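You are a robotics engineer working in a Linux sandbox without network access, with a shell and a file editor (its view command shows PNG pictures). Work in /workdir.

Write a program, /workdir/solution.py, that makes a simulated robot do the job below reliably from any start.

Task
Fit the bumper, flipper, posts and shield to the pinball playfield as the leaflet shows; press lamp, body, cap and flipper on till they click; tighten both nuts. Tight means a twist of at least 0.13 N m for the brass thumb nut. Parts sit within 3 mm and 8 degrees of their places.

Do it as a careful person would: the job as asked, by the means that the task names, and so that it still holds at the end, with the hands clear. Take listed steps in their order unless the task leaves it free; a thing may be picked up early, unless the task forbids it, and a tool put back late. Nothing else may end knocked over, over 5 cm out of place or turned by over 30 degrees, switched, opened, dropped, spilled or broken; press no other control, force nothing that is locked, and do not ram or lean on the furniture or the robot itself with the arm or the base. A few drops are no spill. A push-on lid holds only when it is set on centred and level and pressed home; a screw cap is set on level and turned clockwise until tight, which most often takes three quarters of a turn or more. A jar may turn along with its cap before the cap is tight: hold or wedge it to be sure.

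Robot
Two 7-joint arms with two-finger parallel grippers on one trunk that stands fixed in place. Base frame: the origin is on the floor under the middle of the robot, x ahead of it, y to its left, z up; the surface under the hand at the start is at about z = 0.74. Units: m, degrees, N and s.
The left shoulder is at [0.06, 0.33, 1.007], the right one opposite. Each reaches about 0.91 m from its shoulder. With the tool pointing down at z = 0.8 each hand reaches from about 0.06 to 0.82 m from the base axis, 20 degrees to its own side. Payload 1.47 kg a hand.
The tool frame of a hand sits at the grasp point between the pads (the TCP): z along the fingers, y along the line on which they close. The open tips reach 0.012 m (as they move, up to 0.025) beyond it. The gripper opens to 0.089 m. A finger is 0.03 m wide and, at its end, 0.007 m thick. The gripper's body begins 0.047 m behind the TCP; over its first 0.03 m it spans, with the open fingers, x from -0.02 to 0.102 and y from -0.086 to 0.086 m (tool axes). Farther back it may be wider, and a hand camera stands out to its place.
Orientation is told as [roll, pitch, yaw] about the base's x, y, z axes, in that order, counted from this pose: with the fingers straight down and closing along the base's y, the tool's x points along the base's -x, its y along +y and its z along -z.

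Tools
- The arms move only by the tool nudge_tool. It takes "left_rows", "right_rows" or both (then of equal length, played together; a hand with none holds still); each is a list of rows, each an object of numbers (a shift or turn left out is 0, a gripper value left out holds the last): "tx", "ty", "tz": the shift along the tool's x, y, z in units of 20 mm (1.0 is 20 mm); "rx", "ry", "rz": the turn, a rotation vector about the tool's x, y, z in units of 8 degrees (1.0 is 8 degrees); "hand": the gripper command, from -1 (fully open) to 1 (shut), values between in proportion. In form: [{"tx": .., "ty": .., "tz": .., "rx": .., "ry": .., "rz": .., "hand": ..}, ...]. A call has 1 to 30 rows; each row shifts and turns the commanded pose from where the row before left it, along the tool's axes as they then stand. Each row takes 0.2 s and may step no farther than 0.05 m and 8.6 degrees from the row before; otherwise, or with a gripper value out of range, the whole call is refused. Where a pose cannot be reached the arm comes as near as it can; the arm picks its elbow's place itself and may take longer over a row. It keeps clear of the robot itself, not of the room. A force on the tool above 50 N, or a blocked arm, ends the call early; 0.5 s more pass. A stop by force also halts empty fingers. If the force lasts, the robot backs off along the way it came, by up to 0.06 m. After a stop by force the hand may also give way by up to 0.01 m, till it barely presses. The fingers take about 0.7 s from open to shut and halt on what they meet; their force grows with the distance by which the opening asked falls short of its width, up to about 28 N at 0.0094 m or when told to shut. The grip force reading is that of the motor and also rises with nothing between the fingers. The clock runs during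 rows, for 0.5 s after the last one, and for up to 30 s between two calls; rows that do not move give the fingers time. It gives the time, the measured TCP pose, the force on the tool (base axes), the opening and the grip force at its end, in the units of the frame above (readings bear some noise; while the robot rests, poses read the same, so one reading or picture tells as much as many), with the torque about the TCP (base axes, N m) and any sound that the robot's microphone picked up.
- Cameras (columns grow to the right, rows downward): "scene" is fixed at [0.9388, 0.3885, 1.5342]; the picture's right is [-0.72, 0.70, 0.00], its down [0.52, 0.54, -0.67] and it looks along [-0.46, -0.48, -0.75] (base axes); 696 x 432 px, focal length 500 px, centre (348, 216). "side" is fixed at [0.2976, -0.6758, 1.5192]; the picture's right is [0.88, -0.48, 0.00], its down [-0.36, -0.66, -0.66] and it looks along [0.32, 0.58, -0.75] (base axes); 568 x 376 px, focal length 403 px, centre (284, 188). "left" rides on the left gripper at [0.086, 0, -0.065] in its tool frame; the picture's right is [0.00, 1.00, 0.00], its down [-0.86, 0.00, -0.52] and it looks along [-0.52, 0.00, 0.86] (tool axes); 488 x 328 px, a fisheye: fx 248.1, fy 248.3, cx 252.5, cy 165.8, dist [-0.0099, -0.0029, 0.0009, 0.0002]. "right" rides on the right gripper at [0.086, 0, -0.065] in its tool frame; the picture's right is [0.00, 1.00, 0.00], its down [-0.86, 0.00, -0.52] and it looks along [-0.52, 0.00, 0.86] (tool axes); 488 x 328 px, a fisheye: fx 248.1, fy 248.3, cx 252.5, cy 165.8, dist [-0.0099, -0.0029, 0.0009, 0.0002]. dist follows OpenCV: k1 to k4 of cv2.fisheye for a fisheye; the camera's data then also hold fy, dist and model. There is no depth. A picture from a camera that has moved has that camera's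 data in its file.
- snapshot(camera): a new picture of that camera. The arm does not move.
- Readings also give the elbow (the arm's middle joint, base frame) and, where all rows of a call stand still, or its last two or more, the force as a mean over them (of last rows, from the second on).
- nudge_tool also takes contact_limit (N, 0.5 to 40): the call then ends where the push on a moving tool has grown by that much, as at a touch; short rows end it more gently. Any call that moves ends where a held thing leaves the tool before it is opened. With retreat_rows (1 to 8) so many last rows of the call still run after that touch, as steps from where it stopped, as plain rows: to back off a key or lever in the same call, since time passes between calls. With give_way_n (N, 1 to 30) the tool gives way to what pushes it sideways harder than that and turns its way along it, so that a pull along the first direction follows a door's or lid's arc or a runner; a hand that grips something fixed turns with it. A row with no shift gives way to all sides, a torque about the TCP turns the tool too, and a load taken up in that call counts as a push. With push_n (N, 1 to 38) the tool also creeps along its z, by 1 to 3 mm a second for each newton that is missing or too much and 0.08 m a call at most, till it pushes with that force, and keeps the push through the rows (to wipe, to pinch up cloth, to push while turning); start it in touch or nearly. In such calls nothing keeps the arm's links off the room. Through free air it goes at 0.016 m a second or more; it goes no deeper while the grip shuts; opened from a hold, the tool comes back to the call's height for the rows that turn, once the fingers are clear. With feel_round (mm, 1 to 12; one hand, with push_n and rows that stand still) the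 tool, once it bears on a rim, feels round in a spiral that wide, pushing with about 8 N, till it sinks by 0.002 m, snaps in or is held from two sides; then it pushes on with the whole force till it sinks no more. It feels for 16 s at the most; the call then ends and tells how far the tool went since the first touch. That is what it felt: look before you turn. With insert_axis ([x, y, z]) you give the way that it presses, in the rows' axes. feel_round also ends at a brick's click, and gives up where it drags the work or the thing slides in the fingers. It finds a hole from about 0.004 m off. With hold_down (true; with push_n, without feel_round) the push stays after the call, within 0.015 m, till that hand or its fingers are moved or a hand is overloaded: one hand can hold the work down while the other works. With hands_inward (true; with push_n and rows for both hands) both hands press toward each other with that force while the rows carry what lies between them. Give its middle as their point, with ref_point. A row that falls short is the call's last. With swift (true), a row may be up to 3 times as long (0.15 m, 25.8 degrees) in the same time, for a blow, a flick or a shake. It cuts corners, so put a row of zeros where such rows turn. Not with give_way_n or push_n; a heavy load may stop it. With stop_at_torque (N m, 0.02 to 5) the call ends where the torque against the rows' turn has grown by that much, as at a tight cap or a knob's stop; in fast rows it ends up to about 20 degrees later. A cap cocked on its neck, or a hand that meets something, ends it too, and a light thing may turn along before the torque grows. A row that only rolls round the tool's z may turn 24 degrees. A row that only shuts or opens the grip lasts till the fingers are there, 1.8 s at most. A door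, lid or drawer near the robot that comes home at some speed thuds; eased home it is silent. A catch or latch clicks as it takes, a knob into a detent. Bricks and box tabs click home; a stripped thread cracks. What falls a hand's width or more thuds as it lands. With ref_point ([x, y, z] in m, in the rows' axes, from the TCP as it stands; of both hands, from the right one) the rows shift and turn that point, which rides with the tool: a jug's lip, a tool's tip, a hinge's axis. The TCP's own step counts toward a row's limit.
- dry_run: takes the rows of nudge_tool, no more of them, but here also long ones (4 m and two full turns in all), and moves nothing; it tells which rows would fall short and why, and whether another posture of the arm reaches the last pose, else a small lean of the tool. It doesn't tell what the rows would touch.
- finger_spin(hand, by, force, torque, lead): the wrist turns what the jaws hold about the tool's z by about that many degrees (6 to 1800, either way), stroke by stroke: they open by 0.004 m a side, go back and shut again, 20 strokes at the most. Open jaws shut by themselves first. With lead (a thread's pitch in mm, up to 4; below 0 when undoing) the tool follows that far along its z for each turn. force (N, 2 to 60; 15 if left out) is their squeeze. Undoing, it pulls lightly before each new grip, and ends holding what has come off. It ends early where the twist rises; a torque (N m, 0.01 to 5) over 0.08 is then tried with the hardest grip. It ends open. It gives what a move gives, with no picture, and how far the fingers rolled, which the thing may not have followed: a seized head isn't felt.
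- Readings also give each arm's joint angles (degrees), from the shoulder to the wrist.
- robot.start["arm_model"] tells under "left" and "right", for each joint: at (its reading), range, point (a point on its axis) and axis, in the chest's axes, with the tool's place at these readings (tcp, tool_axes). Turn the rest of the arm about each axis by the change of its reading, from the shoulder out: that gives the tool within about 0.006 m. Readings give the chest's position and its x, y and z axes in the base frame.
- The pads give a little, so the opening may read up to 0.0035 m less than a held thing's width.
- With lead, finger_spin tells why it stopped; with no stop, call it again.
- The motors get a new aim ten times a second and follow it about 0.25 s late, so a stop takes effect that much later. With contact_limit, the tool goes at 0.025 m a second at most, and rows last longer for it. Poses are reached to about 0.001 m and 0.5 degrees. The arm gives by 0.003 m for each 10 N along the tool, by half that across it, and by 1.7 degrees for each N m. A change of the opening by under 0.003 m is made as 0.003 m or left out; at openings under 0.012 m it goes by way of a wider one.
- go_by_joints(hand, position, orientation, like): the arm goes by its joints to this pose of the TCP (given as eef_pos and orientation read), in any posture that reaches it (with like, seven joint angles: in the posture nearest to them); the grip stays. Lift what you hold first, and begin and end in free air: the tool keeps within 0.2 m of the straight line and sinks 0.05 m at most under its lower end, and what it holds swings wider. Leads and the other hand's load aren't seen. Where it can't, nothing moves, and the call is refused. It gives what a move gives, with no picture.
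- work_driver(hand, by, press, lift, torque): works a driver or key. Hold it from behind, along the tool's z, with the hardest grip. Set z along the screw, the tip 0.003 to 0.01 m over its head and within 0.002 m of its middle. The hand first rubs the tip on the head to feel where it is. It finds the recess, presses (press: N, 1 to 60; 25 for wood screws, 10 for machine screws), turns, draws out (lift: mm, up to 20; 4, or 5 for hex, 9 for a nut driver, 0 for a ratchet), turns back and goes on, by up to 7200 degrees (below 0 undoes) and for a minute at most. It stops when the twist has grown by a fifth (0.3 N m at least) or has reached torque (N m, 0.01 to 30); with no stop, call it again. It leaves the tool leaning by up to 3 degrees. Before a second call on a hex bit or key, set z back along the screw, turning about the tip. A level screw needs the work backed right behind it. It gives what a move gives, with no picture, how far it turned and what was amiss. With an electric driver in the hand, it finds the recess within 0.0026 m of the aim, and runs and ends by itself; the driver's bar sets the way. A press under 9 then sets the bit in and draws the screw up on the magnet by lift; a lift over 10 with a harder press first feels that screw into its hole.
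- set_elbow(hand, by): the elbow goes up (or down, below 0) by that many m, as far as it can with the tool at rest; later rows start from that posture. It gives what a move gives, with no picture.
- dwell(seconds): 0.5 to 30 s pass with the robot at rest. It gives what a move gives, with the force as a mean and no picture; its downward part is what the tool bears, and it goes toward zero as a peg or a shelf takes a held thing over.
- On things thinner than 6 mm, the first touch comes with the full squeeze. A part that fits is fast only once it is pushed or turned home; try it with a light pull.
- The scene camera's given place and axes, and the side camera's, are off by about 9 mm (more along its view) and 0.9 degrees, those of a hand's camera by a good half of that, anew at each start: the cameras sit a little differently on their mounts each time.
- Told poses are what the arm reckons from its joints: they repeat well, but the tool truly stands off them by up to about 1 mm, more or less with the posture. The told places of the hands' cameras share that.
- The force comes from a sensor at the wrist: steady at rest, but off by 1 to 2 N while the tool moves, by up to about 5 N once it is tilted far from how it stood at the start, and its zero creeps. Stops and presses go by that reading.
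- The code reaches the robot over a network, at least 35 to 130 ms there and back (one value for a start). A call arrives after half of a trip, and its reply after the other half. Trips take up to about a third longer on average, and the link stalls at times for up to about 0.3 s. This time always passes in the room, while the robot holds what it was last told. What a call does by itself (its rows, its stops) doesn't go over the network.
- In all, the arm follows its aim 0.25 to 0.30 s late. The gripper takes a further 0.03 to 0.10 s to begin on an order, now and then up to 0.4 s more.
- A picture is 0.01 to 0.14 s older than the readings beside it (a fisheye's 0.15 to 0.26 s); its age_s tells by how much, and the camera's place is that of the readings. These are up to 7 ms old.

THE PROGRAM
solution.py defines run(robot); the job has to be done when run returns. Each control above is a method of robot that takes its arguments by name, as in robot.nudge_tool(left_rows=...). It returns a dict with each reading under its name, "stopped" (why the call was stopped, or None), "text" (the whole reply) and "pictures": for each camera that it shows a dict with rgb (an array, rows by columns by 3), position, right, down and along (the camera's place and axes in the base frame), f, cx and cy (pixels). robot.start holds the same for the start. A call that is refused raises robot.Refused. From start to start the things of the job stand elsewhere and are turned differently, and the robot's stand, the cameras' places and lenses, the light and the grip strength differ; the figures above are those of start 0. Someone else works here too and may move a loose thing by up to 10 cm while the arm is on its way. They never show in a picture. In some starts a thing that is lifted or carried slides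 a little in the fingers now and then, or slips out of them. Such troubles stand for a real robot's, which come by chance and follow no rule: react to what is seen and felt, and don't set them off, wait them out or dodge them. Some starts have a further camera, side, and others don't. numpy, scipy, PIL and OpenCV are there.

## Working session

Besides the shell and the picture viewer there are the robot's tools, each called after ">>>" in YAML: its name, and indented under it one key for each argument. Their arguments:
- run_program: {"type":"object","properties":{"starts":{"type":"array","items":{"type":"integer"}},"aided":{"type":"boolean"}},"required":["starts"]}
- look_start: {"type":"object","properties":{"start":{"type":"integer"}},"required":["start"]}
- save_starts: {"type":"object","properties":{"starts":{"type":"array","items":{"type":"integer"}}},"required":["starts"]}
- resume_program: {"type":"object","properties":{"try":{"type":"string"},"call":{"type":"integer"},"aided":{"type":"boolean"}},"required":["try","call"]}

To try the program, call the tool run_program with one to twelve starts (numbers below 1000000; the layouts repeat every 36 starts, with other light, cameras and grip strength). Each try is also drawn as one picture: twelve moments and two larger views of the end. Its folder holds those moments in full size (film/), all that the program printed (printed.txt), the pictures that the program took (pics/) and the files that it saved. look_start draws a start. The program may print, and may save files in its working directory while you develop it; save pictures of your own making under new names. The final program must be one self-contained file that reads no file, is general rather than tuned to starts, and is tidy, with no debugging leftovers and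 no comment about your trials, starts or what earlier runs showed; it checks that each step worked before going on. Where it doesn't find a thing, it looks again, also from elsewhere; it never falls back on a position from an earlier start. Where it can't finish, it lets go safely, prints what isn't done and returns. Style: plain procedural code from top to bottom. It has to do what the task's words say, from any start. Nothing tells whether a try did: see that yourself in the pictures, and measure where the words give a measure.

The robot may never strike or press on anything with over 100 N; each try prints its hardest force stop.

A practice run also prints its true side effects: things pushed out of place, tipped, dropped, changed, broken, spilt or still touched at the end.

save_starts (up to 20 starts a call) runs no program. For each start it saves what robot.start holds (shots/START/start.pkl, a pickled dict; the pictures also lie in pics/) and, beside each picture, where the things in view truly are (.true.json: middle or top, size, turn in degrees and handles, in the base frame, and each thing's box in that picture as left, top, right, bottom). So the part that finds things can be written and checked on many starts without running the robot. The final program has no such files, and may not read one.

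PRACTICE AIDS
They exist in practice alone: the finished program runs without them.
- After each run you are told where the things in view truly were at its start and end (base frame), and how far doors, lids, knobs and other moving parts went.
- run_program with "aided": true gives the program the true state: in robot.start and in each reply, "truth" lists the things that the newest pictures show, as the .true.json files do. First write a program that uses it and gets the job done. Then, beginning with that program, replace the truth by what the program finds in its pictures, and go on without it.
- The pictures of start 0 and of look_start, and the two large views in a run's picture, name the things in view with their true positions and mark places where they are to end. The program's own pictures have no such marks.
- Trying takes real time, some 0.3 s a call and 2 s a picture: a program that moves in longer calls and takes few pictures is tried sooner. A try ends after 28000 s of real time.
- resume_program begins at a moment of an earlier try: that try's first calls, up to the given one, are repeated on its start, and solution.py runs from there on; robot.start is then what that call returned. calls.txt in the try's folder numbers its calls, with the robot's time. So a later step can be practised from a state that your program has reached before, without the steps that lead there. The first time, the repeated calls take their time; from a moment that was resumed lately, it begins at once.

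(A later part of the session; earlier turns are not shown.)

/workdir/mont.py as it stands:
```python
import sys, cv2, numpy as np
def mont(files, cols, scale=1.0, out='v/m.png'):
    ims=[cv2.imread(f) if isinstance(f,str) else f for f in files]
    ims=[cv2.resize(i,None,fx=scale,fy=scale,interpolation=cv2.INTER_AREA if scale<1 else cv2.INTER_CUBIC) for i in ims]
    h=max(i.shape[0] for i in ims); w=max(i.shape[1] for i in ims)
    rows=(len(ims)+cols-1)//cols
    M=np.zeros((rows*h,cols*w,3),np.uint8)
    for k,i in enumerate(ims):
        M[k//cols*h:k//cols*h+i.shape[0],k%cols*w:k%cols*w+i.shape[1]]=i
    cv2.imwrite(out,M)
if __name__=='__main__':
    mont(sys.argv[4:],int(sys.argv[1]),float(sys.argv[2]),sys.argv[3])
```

>>> run_program:
  starts: [0,21,11,3,5,12]
  aided: true

```text
start 0: the program ran to its end; ended at 88 s after 74 calls; force stops 0; side effects: none; picture: runs/007_start0/film.png
truly, at the start (base frame, m): pinball playfield piece middle [0.619, -0.082, 0.775], turned -98.0 degrees; skirt spring middle [0.458, 0.057, 0.744], turned 70.0 degrees; yellow bumper skirt middle [0.518, 0.284, 0.748], turned 152.0 degrees; kicker ring middle [0.656, 0.109, 0.753], turned -97.0 degrees; green star post middle [0.446, -0.198, 0.752], turned -137.0 degrees; green star post middle [0.635, -0.406, 0.752], turned 50.0 degrees; green star post middle [0.497, -0.276, 0.752], turned -151.0 degrees; orange slingshot shield middle [0.592, -0.301, 0.759], turned -91.0 degrees; orange bumper lamp middle [0.59, 0.273, 0.746], turned -146.0 degrees; white bumper body middle [0.511, 0.175, 0.755], turned 91.0 degrees; red bumper cap middle [0.483, -0.049, 0.75], turned 17.0 degrees; flipper bat middle [0.424, -0.303, 0.751], turned -8.0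 degrees; brass thumb nut middle [0.721, -0.299, 0.746], turned -143.0 degrees; brass thumb nut middle [0.512, -0.453, 0.746], turned -28.0 degrees; round oak rest middle [0.598, -0.308, 0.749], turned -91.0 degrees
truly, at the end (base frame, m): pinball playfield piece middle [0.619, -0.082, 0.775], turned -98.0 degrees; skirt spring middle [0.458, 0.057, 0.744], turned 70.0 degrees; yellow bumper skirt middle [0.518, 0.284, 0.748], turned 152.0 degrees; kicker ring middle [0.656, 0.109, 0.753], turned -97.0 degrees; green star post middle [0.446, -0.198, 0.752], turned -137.0 degrees; green star post middle [0.635, -0.406, 0.752], turned 50.0 degrees; green star post middle [0.497, -0.276, 0.752], turned -151.0 degrees; orange slingshot shield middle [0.592, -0.301, 0.759], turned -91.0 degrees; orange bumper lamp middle [0.59, 0.273, 0.746], turned -146.0 degrees; white bumper body middle [0.511, 0.175, 0.755], turned 91.0 degrees; red bumper cap middle [0.483, -0.049, 0.75], turned 17.0 degrees; flipper bat middle [0.424, -0.303, 0.751], turned -8.0 degrees; brass thumb nut middle [0.721, -0.299, 0.746], turned -143.0 degrees; brass thumb nut middle [0.512, -0.453, 0.746], turned -28.0 degrees; drilled oak block middle [0.751, 0.166, 0.749], turned -98.0 degrees; red player middle [0.738, 0.494, 0.75], turned -98.0 degrees
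[(467, 0.99), (511, 0.98), (493, 0.95), (473, 0.91), (521, 0.98), (466, 0.98)]
left mount [ 1.204  0.468  2.675 -0.244 -0.026  0.02 ] board [619.167 -82.289 774.092   0.181  -0.04  -98.245] [0.155 0.169 0.093 0.056 0.166 0.145]

start 21: the program ran to its end; ended at 85 s after 74 calls; force stops 0; side effects: none; picture: runs/007_start21/film.png
truly, at the start (base frame, m): pinball playfield piece middle [0.652, 0.128, 0.775], turned -78.0 degrees; skirt spring middle [0.501, 0.021, 0.744], turned 69.0 degrees; yellow bumper skirt middle [0.43, 0.265, 0.748], turned -144.0 degrees; kicker ring middle [0.654, 0.4, 0.766], turned -98.0 degrees; green star post middle [0.662, -0.238, 0.752], turned 32.0 degrees; green star post middle [0.444, 0.072, 0.752], turned 119.0 degrees; green star post middle [0.681, -0.053, 0.752], turned -101.0 degrees; orange slingshot shield middle [0.679, -0.155, 0.759], turned -94.0 degrees; orange bumper lamp middle [0.482, 0.083, 0.746], turned 131.0 degrees; white bumper body middle [0.526, 0.328, 0.755], turned -84.0 degrees; red bumper cap middle [0.435, 0.176, 0.75], turned -158.0 degrees; flipper bat middle [0.501, -0.161, 0.751], turned 149.0 degrees; brass thumb nut middle [0.777, -0.057, 0.746], turned 101.0 degrees; brass thumb nut middle [0.775, -0.163, 0.746], turned 26.0 degrees; drilled oak block middle [0.652, 0.378, 0.749], turned -98.0 degrees; cracked player middle [0.496, 0.593, 0.75], turned -81.0 degrees
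truly, at the end (base frame, m): pinball playfield piece middle [0.652, 0.128, 0.775], turned -78.0 degrees; skirt spring middle [0.501, 0.021, 0.744], turned 69.0 degrees; yellow bumper skirt middle [0.43, 0.265, 0.748], turned -144.0 degrees; kicker ring middle [0.654, 0.4, 0.766], turned -98.0 degrees; green star post middle [0.662, -0.238, 0.752], turned 32.0 degrees; green star post middle [0.444, 0.072, 0.752], turned 119.0 degrees; green star post middle [0.681, -0.053, 0.752], turned -101.0 degrees; orange slingshot shield middle [0.679, -0.155, 0.759], turned -94.0 degrees; orange bumper lamp middle [0.482, 0.083, 0.746], turned 131.0 degrees; white bumper body middle [0.526, 0.328, 0.755], turned -84.0 degrees; red bumper cap middle [0.435, 0.176, 0.75], turned -158.0 degrees; flipper bat middle [0.501, -0.161, 0.751], turned 149.0 degrees; brass thumb nut middle [0.777, -0.057, 0.746], turned 101.0 degrees; brass thumb nut middle [0.775, -0.163, 0.746], turned 26.0 degrees; drilled oak block middle [0.652, 0.378, 0.749], turned -98.0 degrees; cracked player middle [0.496, 0.593, 0.75], turned -81.0 degrees
[(465, 0.95), (447, 0.84), (465, 0.89), (422, 0.81), (518, 0.98), (475, 0.97)]
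left mount [ 3.235 -0.712 -5.13  -0.065  0.34  -0.145] board [652.213 128.931 774.272  -0.023  -0.179 -78.002] [0.548 0.372 0.51  0.599 0.421 0.473]

start 11: the program ran to its end; ended at 95 s after 74 calls; force stops 0; side effects: none; picture: runs/007_start11/film.png
truly, at the start (base frame, m): pinball playfield piece middle [0.612, 0.112, 0.775], turned 6.0 degrees; skirt spring middle [0.421, 0.124, 0.744], turned 56.0 degrees; yellow bumper skirt middle [0.423, 0.021, 0.748], turned 102.0 degrees; kicker ring middle [0.678, 0.379, 0.758], turned 37.0 degrees; green star post middle [0.758, -0.011, 0.752], turned 165.0 degrees; green star post middle [0.518, -0.057, 0.752], turned 120.0 degrees; green star post middle [0.924, -0.273, 0.752], turned 29.0 degrees; orange slingshot shield middle [0.668, -0.065, 0.759], turned -56.0 degrees; orange bumper lamp middle [0.76, 0.306, 0.746], turned -100.0 degrees; white bumper body middle [0.468, 0.366, 0.755], turned 160.0 degrees; red bumper cap middle [0.496, 0.279, 0.75], turned 89.0 degrees; flipper bat middle [0.443, -0.172, 0.751], turned -60.0 degrees; brass thumb nut middle [0.69, -0.242, 0.746], turned -70.0 degrees; brass thumb nut middle [0.804, -0.244, 0.746], turned -123.0 degrees; round oak rest middle [0.677, -0.067, 0.749], turned -56.0 degrees; drilled oak block middle [0.675, 0.323, 0.749], turned -88.0 degrees
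truly, at the end (base frame, m): pinball playfield piece middle [0.612, 0.112, 0.775], turned 6.0 degrees; skirt spring middle [0.421, 0.124, 0.744], turned 56.0 degrees; yellow bumper skirt middle [0.423, 0.021, 0.748], turned 102.0 degrees; kicker ring middle [0.678, 0.379, 0.758], turned 37.0 degrees; green star post middle [0.758, -0.011, 0.752], turned 165.0 degrees; green star post middle [0.518, -0.057, 0.752], turned 120.0 degrees; green star post middle [0.924, -0.273, 0.752], turned 29.0 degrees; orange slingshot shield middle [0.668, -0.065, 0.759], turned -56.0 degrees; orange bumper lamp middle [0.76, 0.306, 0.746], turned -100.0 degrees; white bumper body middle [0.468, 0.366, 0.755], turned 160.0 degrees; red bumper cap middle [0.496, 0.279, 0.75], turned 89.0 degrees; flipper bat middle [0.443, -0.172, 0.751], turned -60.0 degrees; brass thumb nut middle [0.69, -0.242, 0.746], turned -70.0 degrees; brass thumb nut middle [0.804, -0.244, 0.746], turned -123.0 degrees; drilled oak block middle [0.675, 0.323, 0.749], turned -88.0 degrees; cracked player middle [0.542, 0.553, 0.75], turned -88.0 degrees
[(496, 0.95), (481, 0.95), (514, 0.98), (514, 0.98), (514, 0.98), (521, 0.99)]
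left mount [-0.469  0.613  3.532 -0.35   0.112  0.304] board [611.692 111.616 773.797   0.021   0.142   5.907] [0.076 0.227 0.082 0.233 0.095 0.12 ]

start 3: the program ran to its end; ended at 86 s after 74 calls; force stops 0; side effects: none; picture: runs/007_start3/film.png
truly, at the start (base frame, m): pinball playfield piece middle [0.508, 0.243, 0.775], turned -15.0 degrees; skirt spring middle [0.417, 0.061, 0.744], turned 143.0 degrees; yellow bumper skirt middle [0.411, 0.563, 0.748], turned -94.0 degrees; kicker ring middle [0.627, 0.628, 0.762], turned 64.0 degrees; green star post middle [0.638, 0.026, 0.752], turned -14.0 degrees; green star post middle [0.709, 0.068, 0.752], turned -91.0 degrees; green star post middle [0.486, 0.052, 0.752], turned 4.0 degrees; orange slingshot shield middle [0.562, -0.021, 0.759], turned -80.0 degrees; orange bumper lamp middle [0.33, 0.526, 0.746], turned -12.0 degrees; white bumper body middle [0.494, 0.459, 0.755], turned -173.0 degrees; red bumper cap middle [0.407, 0.431, 0.75], turned -72.0 degrees; flipper bat middle [0.464, -0.024, 0.751], turned -27.0 degrees; brass thumb nut middle [0.447, -0.159, 0.746], turned 45.0 degrees; brass thumb nut middle [0.64, 0.081, 0.746], turned -157.0 degrees; round oak rest middle [0.569, -0.026, 0.749], turned -80.0 degrees; cracked player middle [0.458, 0.716, 0.75], turned -82.0 degrees
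truly, at the end (base frame, m): pinball playfield piece middle [0.508, 0.243, 0.775], turned -15.0 degrees; skirt spring middle [0.417, 0.061, 0.744], turned 143.0 degrees; yellow bumper skirt middle [0.411, 0.563, 0.748], turned -94.0 degrees; kicker ring middle [0.627, 0.628, 0.762], turned 64.0 degrees; green star post middle [0.638, 0.026, 0.752], turned -14.0 degrees; green star post middle [0.709, 0.068, 0.752], turned -91.0 degrees; green star post middle [0.486, 0.052, 0.752], turned 4.0 degrees; orange slingshot shield middle [0.562, -0.021, 0.759], turned -80.0 degrees; orange bumper lamp middle [0.33, 0.526, 0.746], turned -12.0 degrees; white bumper body middle [0.494, 0.459, 0.755], turned -173.0 degrees; red bumper cap middle [0.407, 0.431, 0.75], turned -72.0 degrees; flipper bat middle [0.464, -0.024, 0.751], turned -27.0 degrees; brass thumb nut middle [0.447, -0.159, 0.746], turned 45.0 degrees; brass thumb nut middle [0.64, 0.081, 0.746], turned -157.0 degrees; drilled oak block middle [0.645, 0.527, 0.749], turned -74.0 degrees; cracked player middle [0.458, 0.716, 0.75], turned -82.0 degrees
[(509, 0.96), (483, 0.96), (511, 0.97), (506, 0.96), (520, 0.98), (518, 0.98)]
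left mount [1.159 1.942 5.474 0.112 0.307 0.209] board [507.482 242.391 773.995  -0.006   0.145 -14.735] [0.24  0.23  0.09  0.112 0.305 0.196]

start 5: the program ran to its end; ended at 104 s after 80 calls; force stops 0; side effects: none; picture: runs/007_start5/film.png
truly, at the start (base frame, m): pinball playfield piece middle [0.598, -0.087, 0.775], turned -104.0 degrees; skirt spring middle [0.471, -0.003, 0.744], turned 86.0 degrees; yellow bumper skirt middle [0.583, 0.168, 0.748], turned 78.0 degrees; kicker ring middle [0.672, 0.15, 0.753], turned -158.0 degrees; green star post middle [0.508, 0.081, 0.752], turned 61.0 degrees; green star post middle [0.393, -0.19, 0.752], turned 4.0 degrees; green star post middle [0.364, -0.303, 0.752], turned 40.0 degrees; orange slingshot shield middle [0.533, -0.327, 0.759], turned -107.0 degrees; orange bumper lamp middle [0.511, 0.14, 0.746], turned 58.0 degrees; white bumper body middle [0.497, 0.271, 0.755], turned 114.0 degrees; red bumper cap middle [0.745, -0.094, 0.75], turned -175.0 degrees; flipper bat middle [0.418, -0.109, 0.751], turned 151.0 degrees; brass thumb nut middle [0.451, -0.231, 0.746], turned -77.0 degrees; brass thumb nut middle [0.614, -0.383, 0.746], turned 9.0 degrees; round oak rest middle [0.537, -0.335, 0.749], turned -107.0 degrees
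truly, at the end (base frame, m): pinball playfield piece middle [0.598, -0.087, 0.775], turned -104.0 degrees; skirt spring middle [0.471, -0.003, 0.744], turned 86.0 degrees; yellow bumper skirt middle [0.583, 0.168, 0.748], turned 78.0 degrees; kicker ring middle [0.672, 0.15, 0.753], turned -158.0 degrees; green star post middle [0.508, 0.081, 0.752], turned 61.0 degrees; green star post middle [0.393, -0.19, 0.752], turned 4.0 degrees; green star post middle [0.364, -0.303, 0.752], turned 40.0 degrees; orange slingshot shield middle [0.533, -0.327, 0.759], turned -107.0 degrees; orange bumper lamp middle [0.511, 0.14, 0.746], turned 58.0 degrees; white bumper body middle [0.497, 0.271, 0.755], turned 114.0 degrees; red bumper cap middle [0.745, -0.094, 0.75], turned -175.0 degrees; flipper bat middle [0.418, -0.109, 0.751], turned 151.0 degrees; brass thumb nut middle [0.451, -0.231, 0.746], turned -77.0 degrees; brass thumb nut middle [0.614, -0.383, 0.746], turned 9.0 degrees; drilled oak block middle [0.753, 0.148, 0.749], turned -104.0 degrees; round oak rest middle [0.537, -0.335, 0.749], turned -107.0 degrees
[(516, 0.99), (487, 0.99), (498, 0.97), (464, 0.91), (517, 0.98), (495, 0.94)]
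right mount [ 0.598  4.866 -0.586 -0.142 -0.265 -0.109] board [ 597.222  -87.453  774.156    0.088    0.108 -103.88 ] [0.111 0.149 0.154 0.162 0.118 0.091]
[(442, 0.95), (455, 0.87), (428, 0.82), (401, 0.77), (457, 0.86), (417, 0.9)]
left mount [ 2.193  6.272 -7.512 -0.681  0.414 -0.162] board [ 597.585  -87.01   774.218    0.197    0.019 -103.713] [0.14  0.091 0.086 0.19  0.143 0.086]

start 12: the program ran to its end; ended at 154 s after 141 calls; force stops 0; side effects: playfield is still touched; picture: runs/007_start12/film.png
truly, at the start (base frame, m): pinball playfield piece middle [0.65, -0.058, 0.775], turned -102.0 degrees; skirt spring middle [0.523, 0.011, 0.744], turned 155.0 degrees; yellow bumper skirt middle [0.626, 0.329, 0.748], turned -8.0 degrees; kicker ring middle [0.551, 0.136, 0.753], turned 107.0 degrees; green star post middle [0.463, -0.09, 0.752], turned 72.0 degrees; green star post middle [0.536, -0.323, 0.752], turned 140.0 degrees; green star post middle [0.458, -0.162, 0.752], turned -24.0 degrees; orange slingshot shield middle [0.666, -0.262, 0.759], turned -104.0 degrees; orange bumper lamp middle [0.795, -0.041, 0.746], turned -53.0 degrees; white bumper body middle [0.644, 0.211, 0.755], turned 138.0 degrees; red bumper cap middle [0.753, 0.307, 0.75], turned -27.0 degrees; flipper bat middle [0.845, -0.429, 0.751], turned -148.0 degrees; brass thumb nut middle [0.704, -0.349, 0.746], turned -150.0 degrees; brass thumb nut middle [0.756, -0.209, 0.746], turned 46.0 degrees; round oak rest middle [0.67, -0.27, 0.749], turned -104.0 degrees
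truly, at the end (base frame, m): pinball playfield piece middle [0.658, -0.06, 0.775], turned -103.0 degrees; skirt spring middle [0.482, -0.037, 0.744], turned 143.0 degrees; yellow bumper skirt middle [0.626, 0.329, 0.748], turned -8.0 degrees; kicker ring middle [0.551, 0.136, 0.753], turned 107.0 degrees; green star post middle [0.463, -0.09, 0.752], turned 72.0 degrees; green star post middle [0.536, -0.323, 0.752], turned 140.0 degrees; green star post middle [0.458, -0.162, 0.752], turned -24.0 degrees; orange slingshot shield middle [0.666, -0.262, 0.759], turned -104.0 degrees; orange bumper lamp middle [0.795, -0.041, 0.746], turned -53.0 degrees; white bumper body middle [0.644, 0.211, 0.755], turned 138.0 degrees; red bumper cap middle [0.753, 0.307, 0.75], turned -27.0 degrees; flipper bat middle [0.845, -0.429, 0.751], turned -148.0 degrees; brass thumb nut middle [0.704, -0.349, 0.746], turned -150.0 degrees; brass thumb nut middle [0.756, -0.209, 0.746], turned 46.0 degrees; round oak rest middle [0.67, -0.27, 0.749], turned -104.0 degrees; drilled oak block middle [0.8, 0.197, 0.749], turned -104.0 degrees
 err [-0.   0.1 -0.1  0.   0.   0. ] F [ 0.5 -0.2  0.3] t 127.7 None
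   s pos [660.2 -27.3 853.9] err [-0.   0.1 -0.1  0.   0.   0. ] F [ 0.5 -0.2  0.3] t 128.8 None
(0, 0, -3) pos [660.2 -27.2 851.5] err [-0.   0.2  0.5  0.   0.   0. ] F [ 0.6 -0.2 -0.1] t 129.6 None
   s pos [660.3 -27.1 851.5] err [0.1 0.3 0.5 0.  0.  0. ] F [ 0.6 -0.2  0.1] t 130.7 None
(0, 0, -3) pos [660.2 -27.5 848.2] err [-0.  -0.1  0.2  0.   0.   0. ] F [ 0.5 -0.1  0.1] t 131.5 None
   s pos [660.3 -27.4 848.5] err [0.1 0.  0.5 0.  0.  0. ] F [ 0.5 -0.1  0.1] t 132.6 None
(0, 0, -3) pos [660.4 -27.3 845.3] err [0.2 0.1 0.3 0.  0.  0. ] F [ 0.5 -0.2  0.1] t 133.4 None
   s pos [660.4 -27.2 845.4] err [0.2 0.2 0.4 0.  0.  0. ] F [ 0.4 -0.2  0.2] t 134.5 None
(0, 0, -3) pos [660.2 -27.2 842.3] err [-0.   0.2  0.3  0.   0.   0. ] F [ 0.6 -0.2  0.1] t 135.3 None
   s pos [660.2 -27.2 842.5] err [-0.   0.2  0.5  0.   0.   0. ] F [ 0.6 -0.2  0.2] t 136.5 None
(0, 0, -3) pos [660.4 -27.3 839.3] err [0.2 0.1 0.3 0.  0.  0. ] F [ 0.8 -0.1  0.1] t 137.3 None
   s pos [660.4 -27.3 839.6] err [0.2 0.1 0.6 0.  0.  0. ] F [ 0.7 -0.1  0. ] t 138.4 None
(3, 3, 0) pos [663.1 -24.8 839.5] err [-0.1 -0.4  0.5  0.   0.   0. ] F [ 0.7 -0.1  0. ] t 139.2 None
   s pos [663.  -25.  839.4] err [-0.2 -0.6  0.4  0.   0.   0. ] F [ 0.5 -0.2  0. ] t 140.3 None
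(-3, -3, 0) pos [660.1 -27.4 839.4] err [-0.1  0.   0.4  0.  -0.1  0. ] F [ 0.5 -0.3 -0.1] t 141.1 None
   s pos [660.1 -27.2 839. ] err [-0.1  0.2 -0.   0.   0.   0. ] F [ 0.6 -0.2 -0.1] t 142.2 None
push pos [548.4 -16.3 785.8] err [-0.1 -0.1 -0.2 -0.1 -0.1  0. ] F [ 0.4  0.  -0.1] t 145.9 None
push pos [550.3 -16.7 786. ] err [-0.1 -0.1 -0.  -0.1 -0.1  0. ] F [ 0.6 -0.3 -0.1] t 146.7 None
push pos [552.3 -16.9 785.8] err [-0.1  0.1 -0.2 -0.1 -0.1  0. ] F [ 0.4 -0.3  0. ] t 147.6 None
push pos [554.2 -17.4 785.9] err [-0.1  0.  -0.1 -0.1 -0.1  0. ] F [ 0.4 -0.2  0.1] t 148.3 None
push pos [556.3 -18.1 786. ] err [ 0.  -0.2 -0.  -0.1 -0.1  0. ] F [ 0.3 -0.3 -0.1] t 149.2 None
push pos [556.6 -17.1 785.9] err [-1.6  1.2 -0.1 -0.1  0.   0.1] F [-2.7  0.4  0.8] t 150.0 None
push pos [558.6 -17.7 785.4] err [-1.6  1.  -0.6  0.2 -0.   0.2] F [-1.8  1.4 -0.1] t 151.3 None
push pos [559.8 -18.  785.5] err [-2.3  1.1 -0.5  0.1  0.1  0.2] F [-4.3  0.7  2.3] t 152.1 None
push pos [562.2 -18.6 785.4] err [-1.9  1.  -0.6  0.1  0.1  0.2] F [-3.2  0.9  1.1] t 152.9 None
push pos [564.5 -19.  785.8] err [-1.5  1.  -0.2  0.1  0.1  0.1] F [-3.1  0.3  0.7] t 153.7 None
```

```bash
cd /workdir && ls && ls runs && wc -l src/*.py dev.py && cat src/a_base.py
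```

```text
__pycache__
build.sh
cam.py
core.py
dev.py
kin.py
last.sh
lib0.py
mont.py
pics
runs
shots
show.py
solution.py
src
start0
t1.py
t10.py
t11.py
t12.py
t2.py
t3.py
t4.py
t5.py
t6.py
t7.py
t8.py
t9.py
tr.py
v
003_start0
004_start0
005_start0
006_start0
006_start11
006_start21
006_start3
007_start0
007_start11
007_start12
007_start21
007_start3
007_start5
  155 src/a_base.py
  139 src/b_arm.py
  154 src/c_board.py
   27 src/d_calib.py
   54 dev.py
  529 total
"""Assemble the pinball playfield piece as its leaflet shows.

Lengths are in metres and angles in degrees unless a name says otherwise.
Poses are 4 x 4 matrices in the base frame.
"""
import itertools
from types import SimpleNamespace

import cv2
import numpy as np
from scipy.ndimage import gaussian_filter1d
from scipy.optimize import least_squares
from scipy.spatial.transform import Rotation

MM = 0.001
HANDS = ("left", "right")
TABLE_Z = 0.74
UP = np.array([0.0, 0.0, 1.0])


# ---------------------------------------------------------------- geometry

def unit(v):
    v = np.asarray(v, float)
    return v / (np.linalg.norm(v, axis=-1, keepdims=True) + 1e-12)


def frame(position=(0, 0, 0), rotation=np.eye(3)):
    pose = np.eye(4)
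    pose[:3, :3] = rotation
    pose[:3, 3] = position
    return pose


def shift(x=0.0, y=0.0, z=0.0):
    return frame((x, y, z))


def turn(axis, degrees):
    return frame(rotation=Rotation.from_euler(axis, degrees, degrees=True).as_matrix())


def twist(x):
    """The pose given by a shift in millimetres and a rotation vector in degrees."""
    return frame(np.asarray(x[:3]) * MM, Rotation.from_rotvec(np.radians(x[3:6])).as_matrix())


def untwist(pose):
    return np.r_[pose[:3, 3] / MM, np.degrees(Rotation.from_matrix(pose[:3, :3]).as_rotvec())]


def inverse(pose):
    return frame(-pose[:3, 3] @ pose[:3, :3], pose[:3, :3].T)


def apply(pose, points):
    """Carries points by one pose, or by each of a stack of poses."""
    return np.asarray(points) @ np.swapaxes(pose[..., :3, :3], -1, -2) + (
        pose[:3, 3] if pose.ndim == 2 else pose[:, None, :3, 3])


def heading(v):
    return np.degrees(np.arctan2(v[1], v[0]))


def wrap(degrees):
    return (degrees + 180) % 360 - 180


def upright(x, y, z, yaw=0.0):
    return shift(x, y, z) @ turn("z", yaw)


def arc(centre, radius, count, start=0.0, end=360.0):
    """Points on a circular arc in the plane and their outward normals."""
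    angles = np.radians(start + (end - start) * (np.arange(count) + 0.5) / count)
    normals = np.c_[np.cos(angles), np.sin(angles)]
    return np.asarray(centre) + radius * normals, normals


def rounded_outline(centres, radii, step):
    """Points and normals round the hull of circles that are listed anticlockwise."""
    centres = np.array(centres, float)
    count = len(centres)
    sides = []
    for i in range(count):
        span = centres[(i + 1) % count] - centres[i]
        taper = (radii[i] - radii[(i + 1) % count]) / np.linalg.norm(span)
        sides.append(heading(span) - np.degrees(np.arccos(taper)))
    pieces = []
    for i in range(count):
        sweep = (sides[i] - sides[i - 1]) % 360
        pieces.append(arc(centres[i], radii[i], int(np.radians(sweep) * radii[i] / step) + 1,
                          sides[i - 1], sides[i - 1] + sweep))
        normal = np.array([np.cos(np.radians(sides[i])), np.sin(np.radians(sides[i]))])
        first = centres[i] + radii[i] * normal
        last = centres[(i + 1) % count] + radii[(i + 1) % count] * normal
        points = np.linspace(first, last, int(np.linalg.norm(last - first) / step) + 2)
        pieces.append((points, np.tile(normal, (len(points), 1))))
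    return np.vstack([p for p, _ in pieces]), np.vstack([n for _, n in pieces])


def lifted(points, z=0.0):
    return np.c_[points, np.full(len(points), z)]


# ---------------------------------------------------------------- cameras

def make_view(picture):
    axes = np.array([picture["right"], picture["down"], picture["along"]]).T
    told = frame(picture["position"], Rotation.from_matrix(axes).as_matrix())
    return SimpleNamespace(
        rgb=np.asarray(picture["rgb"], np.float32), told=told, pose=told,
        focus=np.array([picture["f"], picture.get("fy", picture["f"])]),
        centre=np.array([picture["cx"], picture["cy"]]), dist=picture.get("dist"),
        clear=np.ones(picture["rgb"].shape[:2], np.float32), hand=None)


def to_pixels(view, local):
    """Pixels of points that are given in the camera's own frame."""
    if view.dist is None:
        scale = 1 / np.maximum(local[..., 2], 1e-3)
    else:
        radius = np.hypot(local[..., 0], local[..., 1]) + 1e-12
        angle = np.arctan2(radius, local[..., 2])
        square = np.minimum(angle * angle, 2.0)
        k = view.dist
        scale = angle * (1 + square * (k[0] + square * (k[1] + square * (k[2] + square * k[3])))) / radius
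    return view.centre + view.focus * local[..., :2] * scale[..., None]


def project(view, points):
    return to_pixels(view, (np.asarray(points) - view.pose[:3, 3]) @ view.pose[:3, :3])


def sample(image, pixels):
    """Bilinear values of an image at pixels of any array shape; zero outside it."""
    flat = np.ascontiguousarray(pixels, np.float32).reshape(-1, 2)
    padded = np.zeros((-(-len(flat) // 512) * 512, 2), np.float32)
    padded[:len(flat)] = flat
    values = cv2.remap(image, padded.reshape(-1, 512, 2), None, cv2.INTER_LINEAR)
    return values.reshape(len(padded), -1)[:len(flat)].reshape(pixels.shape[:-1] + image.shape[2:])


def plane_grid(low, high, step, z=0.0):
    """Points of a level grid; rows run along y and columns along x."""
    x, y = np.meshgrid(np.arange(low[0], high[0], step), np.arange(low[1], high[1], step))
    return np.stack([x, y, np.full_like(x, z)], -1)


def flatten(view, grid, blur=0.0):
    """The picture laid onto a grid of points, and where it shows the grid."""
    pixels = project(view, grid)
    rgb = cv2.GaussianBlur(view.rgb, (0, 0), blur) if blur else view.rgb
    return sample(rgb, pixels), sample(view.clear, pixels) > 0.9
```

```bash
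cd /workdir && cat src/b_arm.py && cat dev.py
```

```text
# ---------------------------------------------------------------- kinematics

TOOL_DOWN = np.diag([-1.0, 1.0, -1.0, 1.0])
CAMERA_IN_TOOL = shift(0.0864, 0, -0.064) @ turn("y", -31.1) @ turn("z", 90)
FULL_OPENING = 0.0885


def make_arm(start, hand):
    model = {key: np.array(value, float) for key, value in start["arm_model"][hand].items()}
    chest = np.array(start["chest position"])
    return SimpleNamespace(
        name=hand, side=1 if hand == "left" else -1, at=model["at"], limits=model["range"],
        points=model["point"] + chest, axes=unit(model["axis"]), shoulder=model["point"][0] + chest,
        home=frame(model["tcp"] + chest, Rotation.from_matrix(model["tool_axes"].T).as_matrix()),
        mount=np.eye(4), aim=None, held=None)


def forward(arm, joints):
    """Tool poses, joint places and joint axes for a stack of joint angles."""
    carried = np.tile(np.eye(4), (len(joints), 1, 1))
    places, axes = [], []
    for i, (point, axis) in enumerate(zip(arm.points, arm.axes)):
        places.append(carried[:, :3, :3] @ point + carried[:, :3, 3])
        axes.append(carried[:, :3, :3] @ axis)
        link = np.tile(np.eye(4), (len(joints), 1, 1))
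        link[:, :3, :3] = Rotation.from_rotvec(np.radians(joints[:, i] - arm.at[i])[:, None] * axis).as_matrix()
        link[:, :3, 3] = point - link[:, :3, :3] @ point
        carried = carried @ link
    return carried @ arm.home, np.stack(places, 1), np.stack(axes, 1)


def solve_joints(arm, poses, seed=None):
    """Elbow-up joint angles for a stack of tool poses, and which poses they reach."""
    if seed is None:
        wrist = poses[:, :3, 3] - 0.25 * poses[:, :3, 2] - arm.shoulder
        joints = np.tile([0.0, 15, 0, 115, 0, 70, 0], (len(poses), 1))
        joints[:, 0] = -arm.side * heading(wrist.T)
        rest = np.swapaxes(forward(arm, joints)[0], 1, 2)[:, :3, :3] @ poses[:, :3, :3]
        joints[:, 6] = -arm.side * heading((rest[:, 0, 0] + rest[:, 1, 1], rest[:, 1, 0] - rest[:, 0, 1]))
    else:
        joints = np.array(np.broadcast_to(seed, (len(poses), 7)), float)
    freedom = np.array([1, 1, 0.5, 1, 1, 1, 1])
    for _ in range(25):
        tool, places, axes = forward(arm, joints)
        spin = Rotation.from_matrix(poses[:, :3, :3] @ np.swapaxes(tool[:, :3, :3], 1, 2)).as_rotvec()
        error = np.c_[poses[:, :3, 3] - tool[:, :3, 3], 0.2 * spin]
        rates = np.concatenate([np.cross(axes, tool[:, None, :3, 3] - places), 0.2 * axes], 2) * freedom[:, None]
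        pull = np.linalg.solve(np.swapaxes(rates, 1, 2) @ rates + 1e-4 * np.eye(6), error[..., None])
        step = np.degrees((rates @ pull)[..., 0] * freedom)
        joints += step * np.minimum(1, 20 / (abs(step).max(1, keepdims=True) + 1e-9))
        if seed is None:
            joints[:, 6] = wrap(joints[:, 6])
        joints = np.clip(joints, arm.limits[:, 0] + 3, arm.limits[:, 1] - 3)
    return joints, np.linalg.norm(error, axis=1) < 0.0005


def tool_pose(position, azimuth, tilt=0.0, spin=0.0):
    """A hand with its camera toward the azimuth, its fingers swung that way by tilt, then rolled by spin."""
    return upright(*position, azimuth) @ turn("y", -tilt) @ turn("x", 180) @ turn("z", spin)


# ---------------------------------------------------------------- moving

def reading(job, arm, name):
    return np.array(job.state[f"{arm.name}_{name}"], float)


def tool_now(job, arm):
    return shift(*reading(job, arm, "eef_pos")) @ turn("xyz", reading(job, arm, "orientation")) @ TOOL_DOWN


def rows_between(start, end, step, turn_step=8.0):
    """Rows for nudge_tool along a straight line with an even turn."""
    change = untwist(inverse(start) @ end)
    count = int(max(np.linalg.norm(change[:3]) * MM / step, np.linalg.norm(change[3:]) / turn_step) - 1e-6) + 1
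    rows = []
    for i in range(count):
        ahead = change[:3] @ twist(change * i / count)[:3, :3]
        rows.append(dict(zip(("tx", "ty", "tz", "rx", "ry", "rz"),
                             map(float, np.r_[ahead / 20, change[3:] / 8] / count))))
    return rows


def nudge(job, arm, rows, **options):
    job.state = job.robot.nudge_tool(**{f"{arm.name}_rows": rows}, **options)
    job.settled = False
    return job.state["stopped"]


def glide(job, arm, pose, step=0.02, **options):
    """Moves the tool straight to a pose; gives the reason if it was stopped."""
    rows = rows_between(arm.aim, pose, step)
    stopped = None
    while rows and not stopped:
        stopped = nudge(job, arm, rows[:30], **options)
        rows = rows[30:]
    arm.aim = tool_now(job, arm) if stopped else pose
    return stopped


def swing(job, arm, pose, joints):
    """Goes to a pose by the joints; False if the robot won't."""
    angles = Rotation.from_matrix((pose @ TOOL_DOWN)[:3, :3]).as_euler("xyz", degrees=True)
    try:
        job.state = job.robot.go_by_joints(hand=arm.name, position=pose[:3, 3].tolist(),
                                           orientation=angles.tolist(), like=joints.tolist())
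    except job.robot.Refused as refusal:
        print("refused", refusal)
        return False
    job.settled = False
    arm.aim = tool_now(job, arm) if job.state["stopped"] else pose
    return not job.state["stopped"]


def set_opening(job, arm, width):
    nudge(job, arm, [{"hand": float(np.clip(1 - 2 * (width + 0.0005) / 0.089, -1, 1))}])


def settle(job):
    if not job.settled:
        job.state = job.robot.dwell(seconds=0.5)
        job.settled = True


def look(job, arm):
    """A picture from a hand at rest, with the camera's corrected place."""
    settle(job)
    return hand_view(job, arm, job.robot.snapshot(camera=arm.name)["pictures"][arm.name])


def hand_view(job, arm, picture):
    view = make_view(picture)
    view.hand, view.pose = arm.name, view.told @ arm.mount
    view.tool, view.opening = tool_now(job, arm), float(reading(job, arm, "opening"))
    view.clear[305:] = 0
    view.clear[cv2.blur(view.rgb.max(-1), (3, 3)) < 25] = 0
    return view
import sys,pickle,time
sys.path.insert(0,'/workdir')
from core import *
np.set_printoptions(precision=3,suppress=True,linewidth=200)
def save(name,view,**k):
    d=dict(vars(view)); d['rgb']=view.rgb.astype(np.uint8); d['clear']=view.clear.astype(np.uint8); d.update(k)
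    pickle.dump(d,open(name+'.pkl','wb'))
def load(f):
    d=pickle.load(open(f,'rb')); d['rgb']=d['rgb'].astype(np.float32); d['clear']=d['clear'].astype(np.float32); return SimpleNamespace(**d)
def begin(robot):
    job=SimpleNamespace(robot=robot,state=robot.start,settled=False,arms={h:make_arm(robot.start,h) for h in HANDS})
    for a in job.arms.values(): a.aim=tool_now(job,a)
    return job
def go(job,arm,pose):
    q,ok=solve_joints(arm,pose[None])
    if not ok[0]: print('no ik',pose[:3,3]); return False
    return swing(job,arm,pose,q[0])
def park(job,arm): go(job,arm,tool_pose((0.33,0.5*arm.side,1.08),30*arm.side,0))
def calib(job,arm,board):
    c=board[:3,3]; az=heading(c-arm.shoulder); out=unit((c-arm.shoulder)*(1,1,0))
    views=[]
    for tilts,spins,d in [((5,15,25,35),(-90,0,90),0.13),((35,45,55),(90,0,-90),0.15)]:
        for t in tilts:
            p=tool_pose(c,az,t)@shift(z=-d)
            if solve_joints(arm,(shift(*out*0.02)@p)[None])[1][0]: break
        for s in spins:
            if go(job,arm,p@turn('z',s)):
                views.append(look(job,arm)); save(f'cal_{arm.name}_{len(views)}',views[-1])
    tr=[locate_print(v,board) for v in views]
    print([(int(t.count),round(float(t.share),2)) for t in tr])
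    ok=[i for i,t in enumerate(tr) if t.share>0.4]
    arm.mount,b,sw=fit_mount([views[i] for i in ok],[tr[i] for i in ok])
    print(arm.name,'mount',untwist(arm.mount),'board',untwist(b),sw*1000)
    return b
def first_board(job):
    return max((match_print(make_view(job.robot.start['pictures'][h])) for h in HANDS),key=lambda r:r[1])[0]
def crop(view,c,half,px=380):
    "virtual pinhole looking at c; returns image and a projector"
    c=np.array(c,float); d=unit(c-view.pose[:3,3]); r=unit(np.cross(view.pose[:3,1],d)) if abs(d[2])>0.95 else unit(np.cross(d,UP)); dn=np.cross(d,r)
    g=plane_grid((-half,-half),(half-1e-9,half-1e-9),2*half/px)
    uv=project(view,c+g[...,:1]*r+g[...,1:2]*dn).astype(np.float32)
    im=cv2.remap(view.rgb,uv,None,cv2.INTER_CUBIC).clip(0,255).astype(np.uint8)[...,::-1].copy()
    D=np.linalg.norm(c-view.pose[:3,3])
    def pr(P):
        q=np.asarray(P)-view.pose[:3,3]; s=D/(q@d)
        return np.stack([(q@r*s+half)/(2*half)*px,(q@dn*s+half)/(2*half)*px],-1)
    return im,pr
def dots(im,uv,col=(0,255,0),r=0):
    for u in np.reshape(uv,(-1,2)):
        if np.isfinite(u).all() and abs(u).max()<1e5: cv2.circle(im,(int(round(u[0])),int(round(u[1]))),r,col,-1)
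def label(im,t,y=12,col=(255,255,255)): cv2.putText(im,str(t),(3,y),0,.42,(0,0,0),3); cv2.putText(im,str(t),(3,y),0,.42,col)
from mont import mont
import os
def start_no(): return int(os.getcwd().split('start')[-1].split('_')[0])
```

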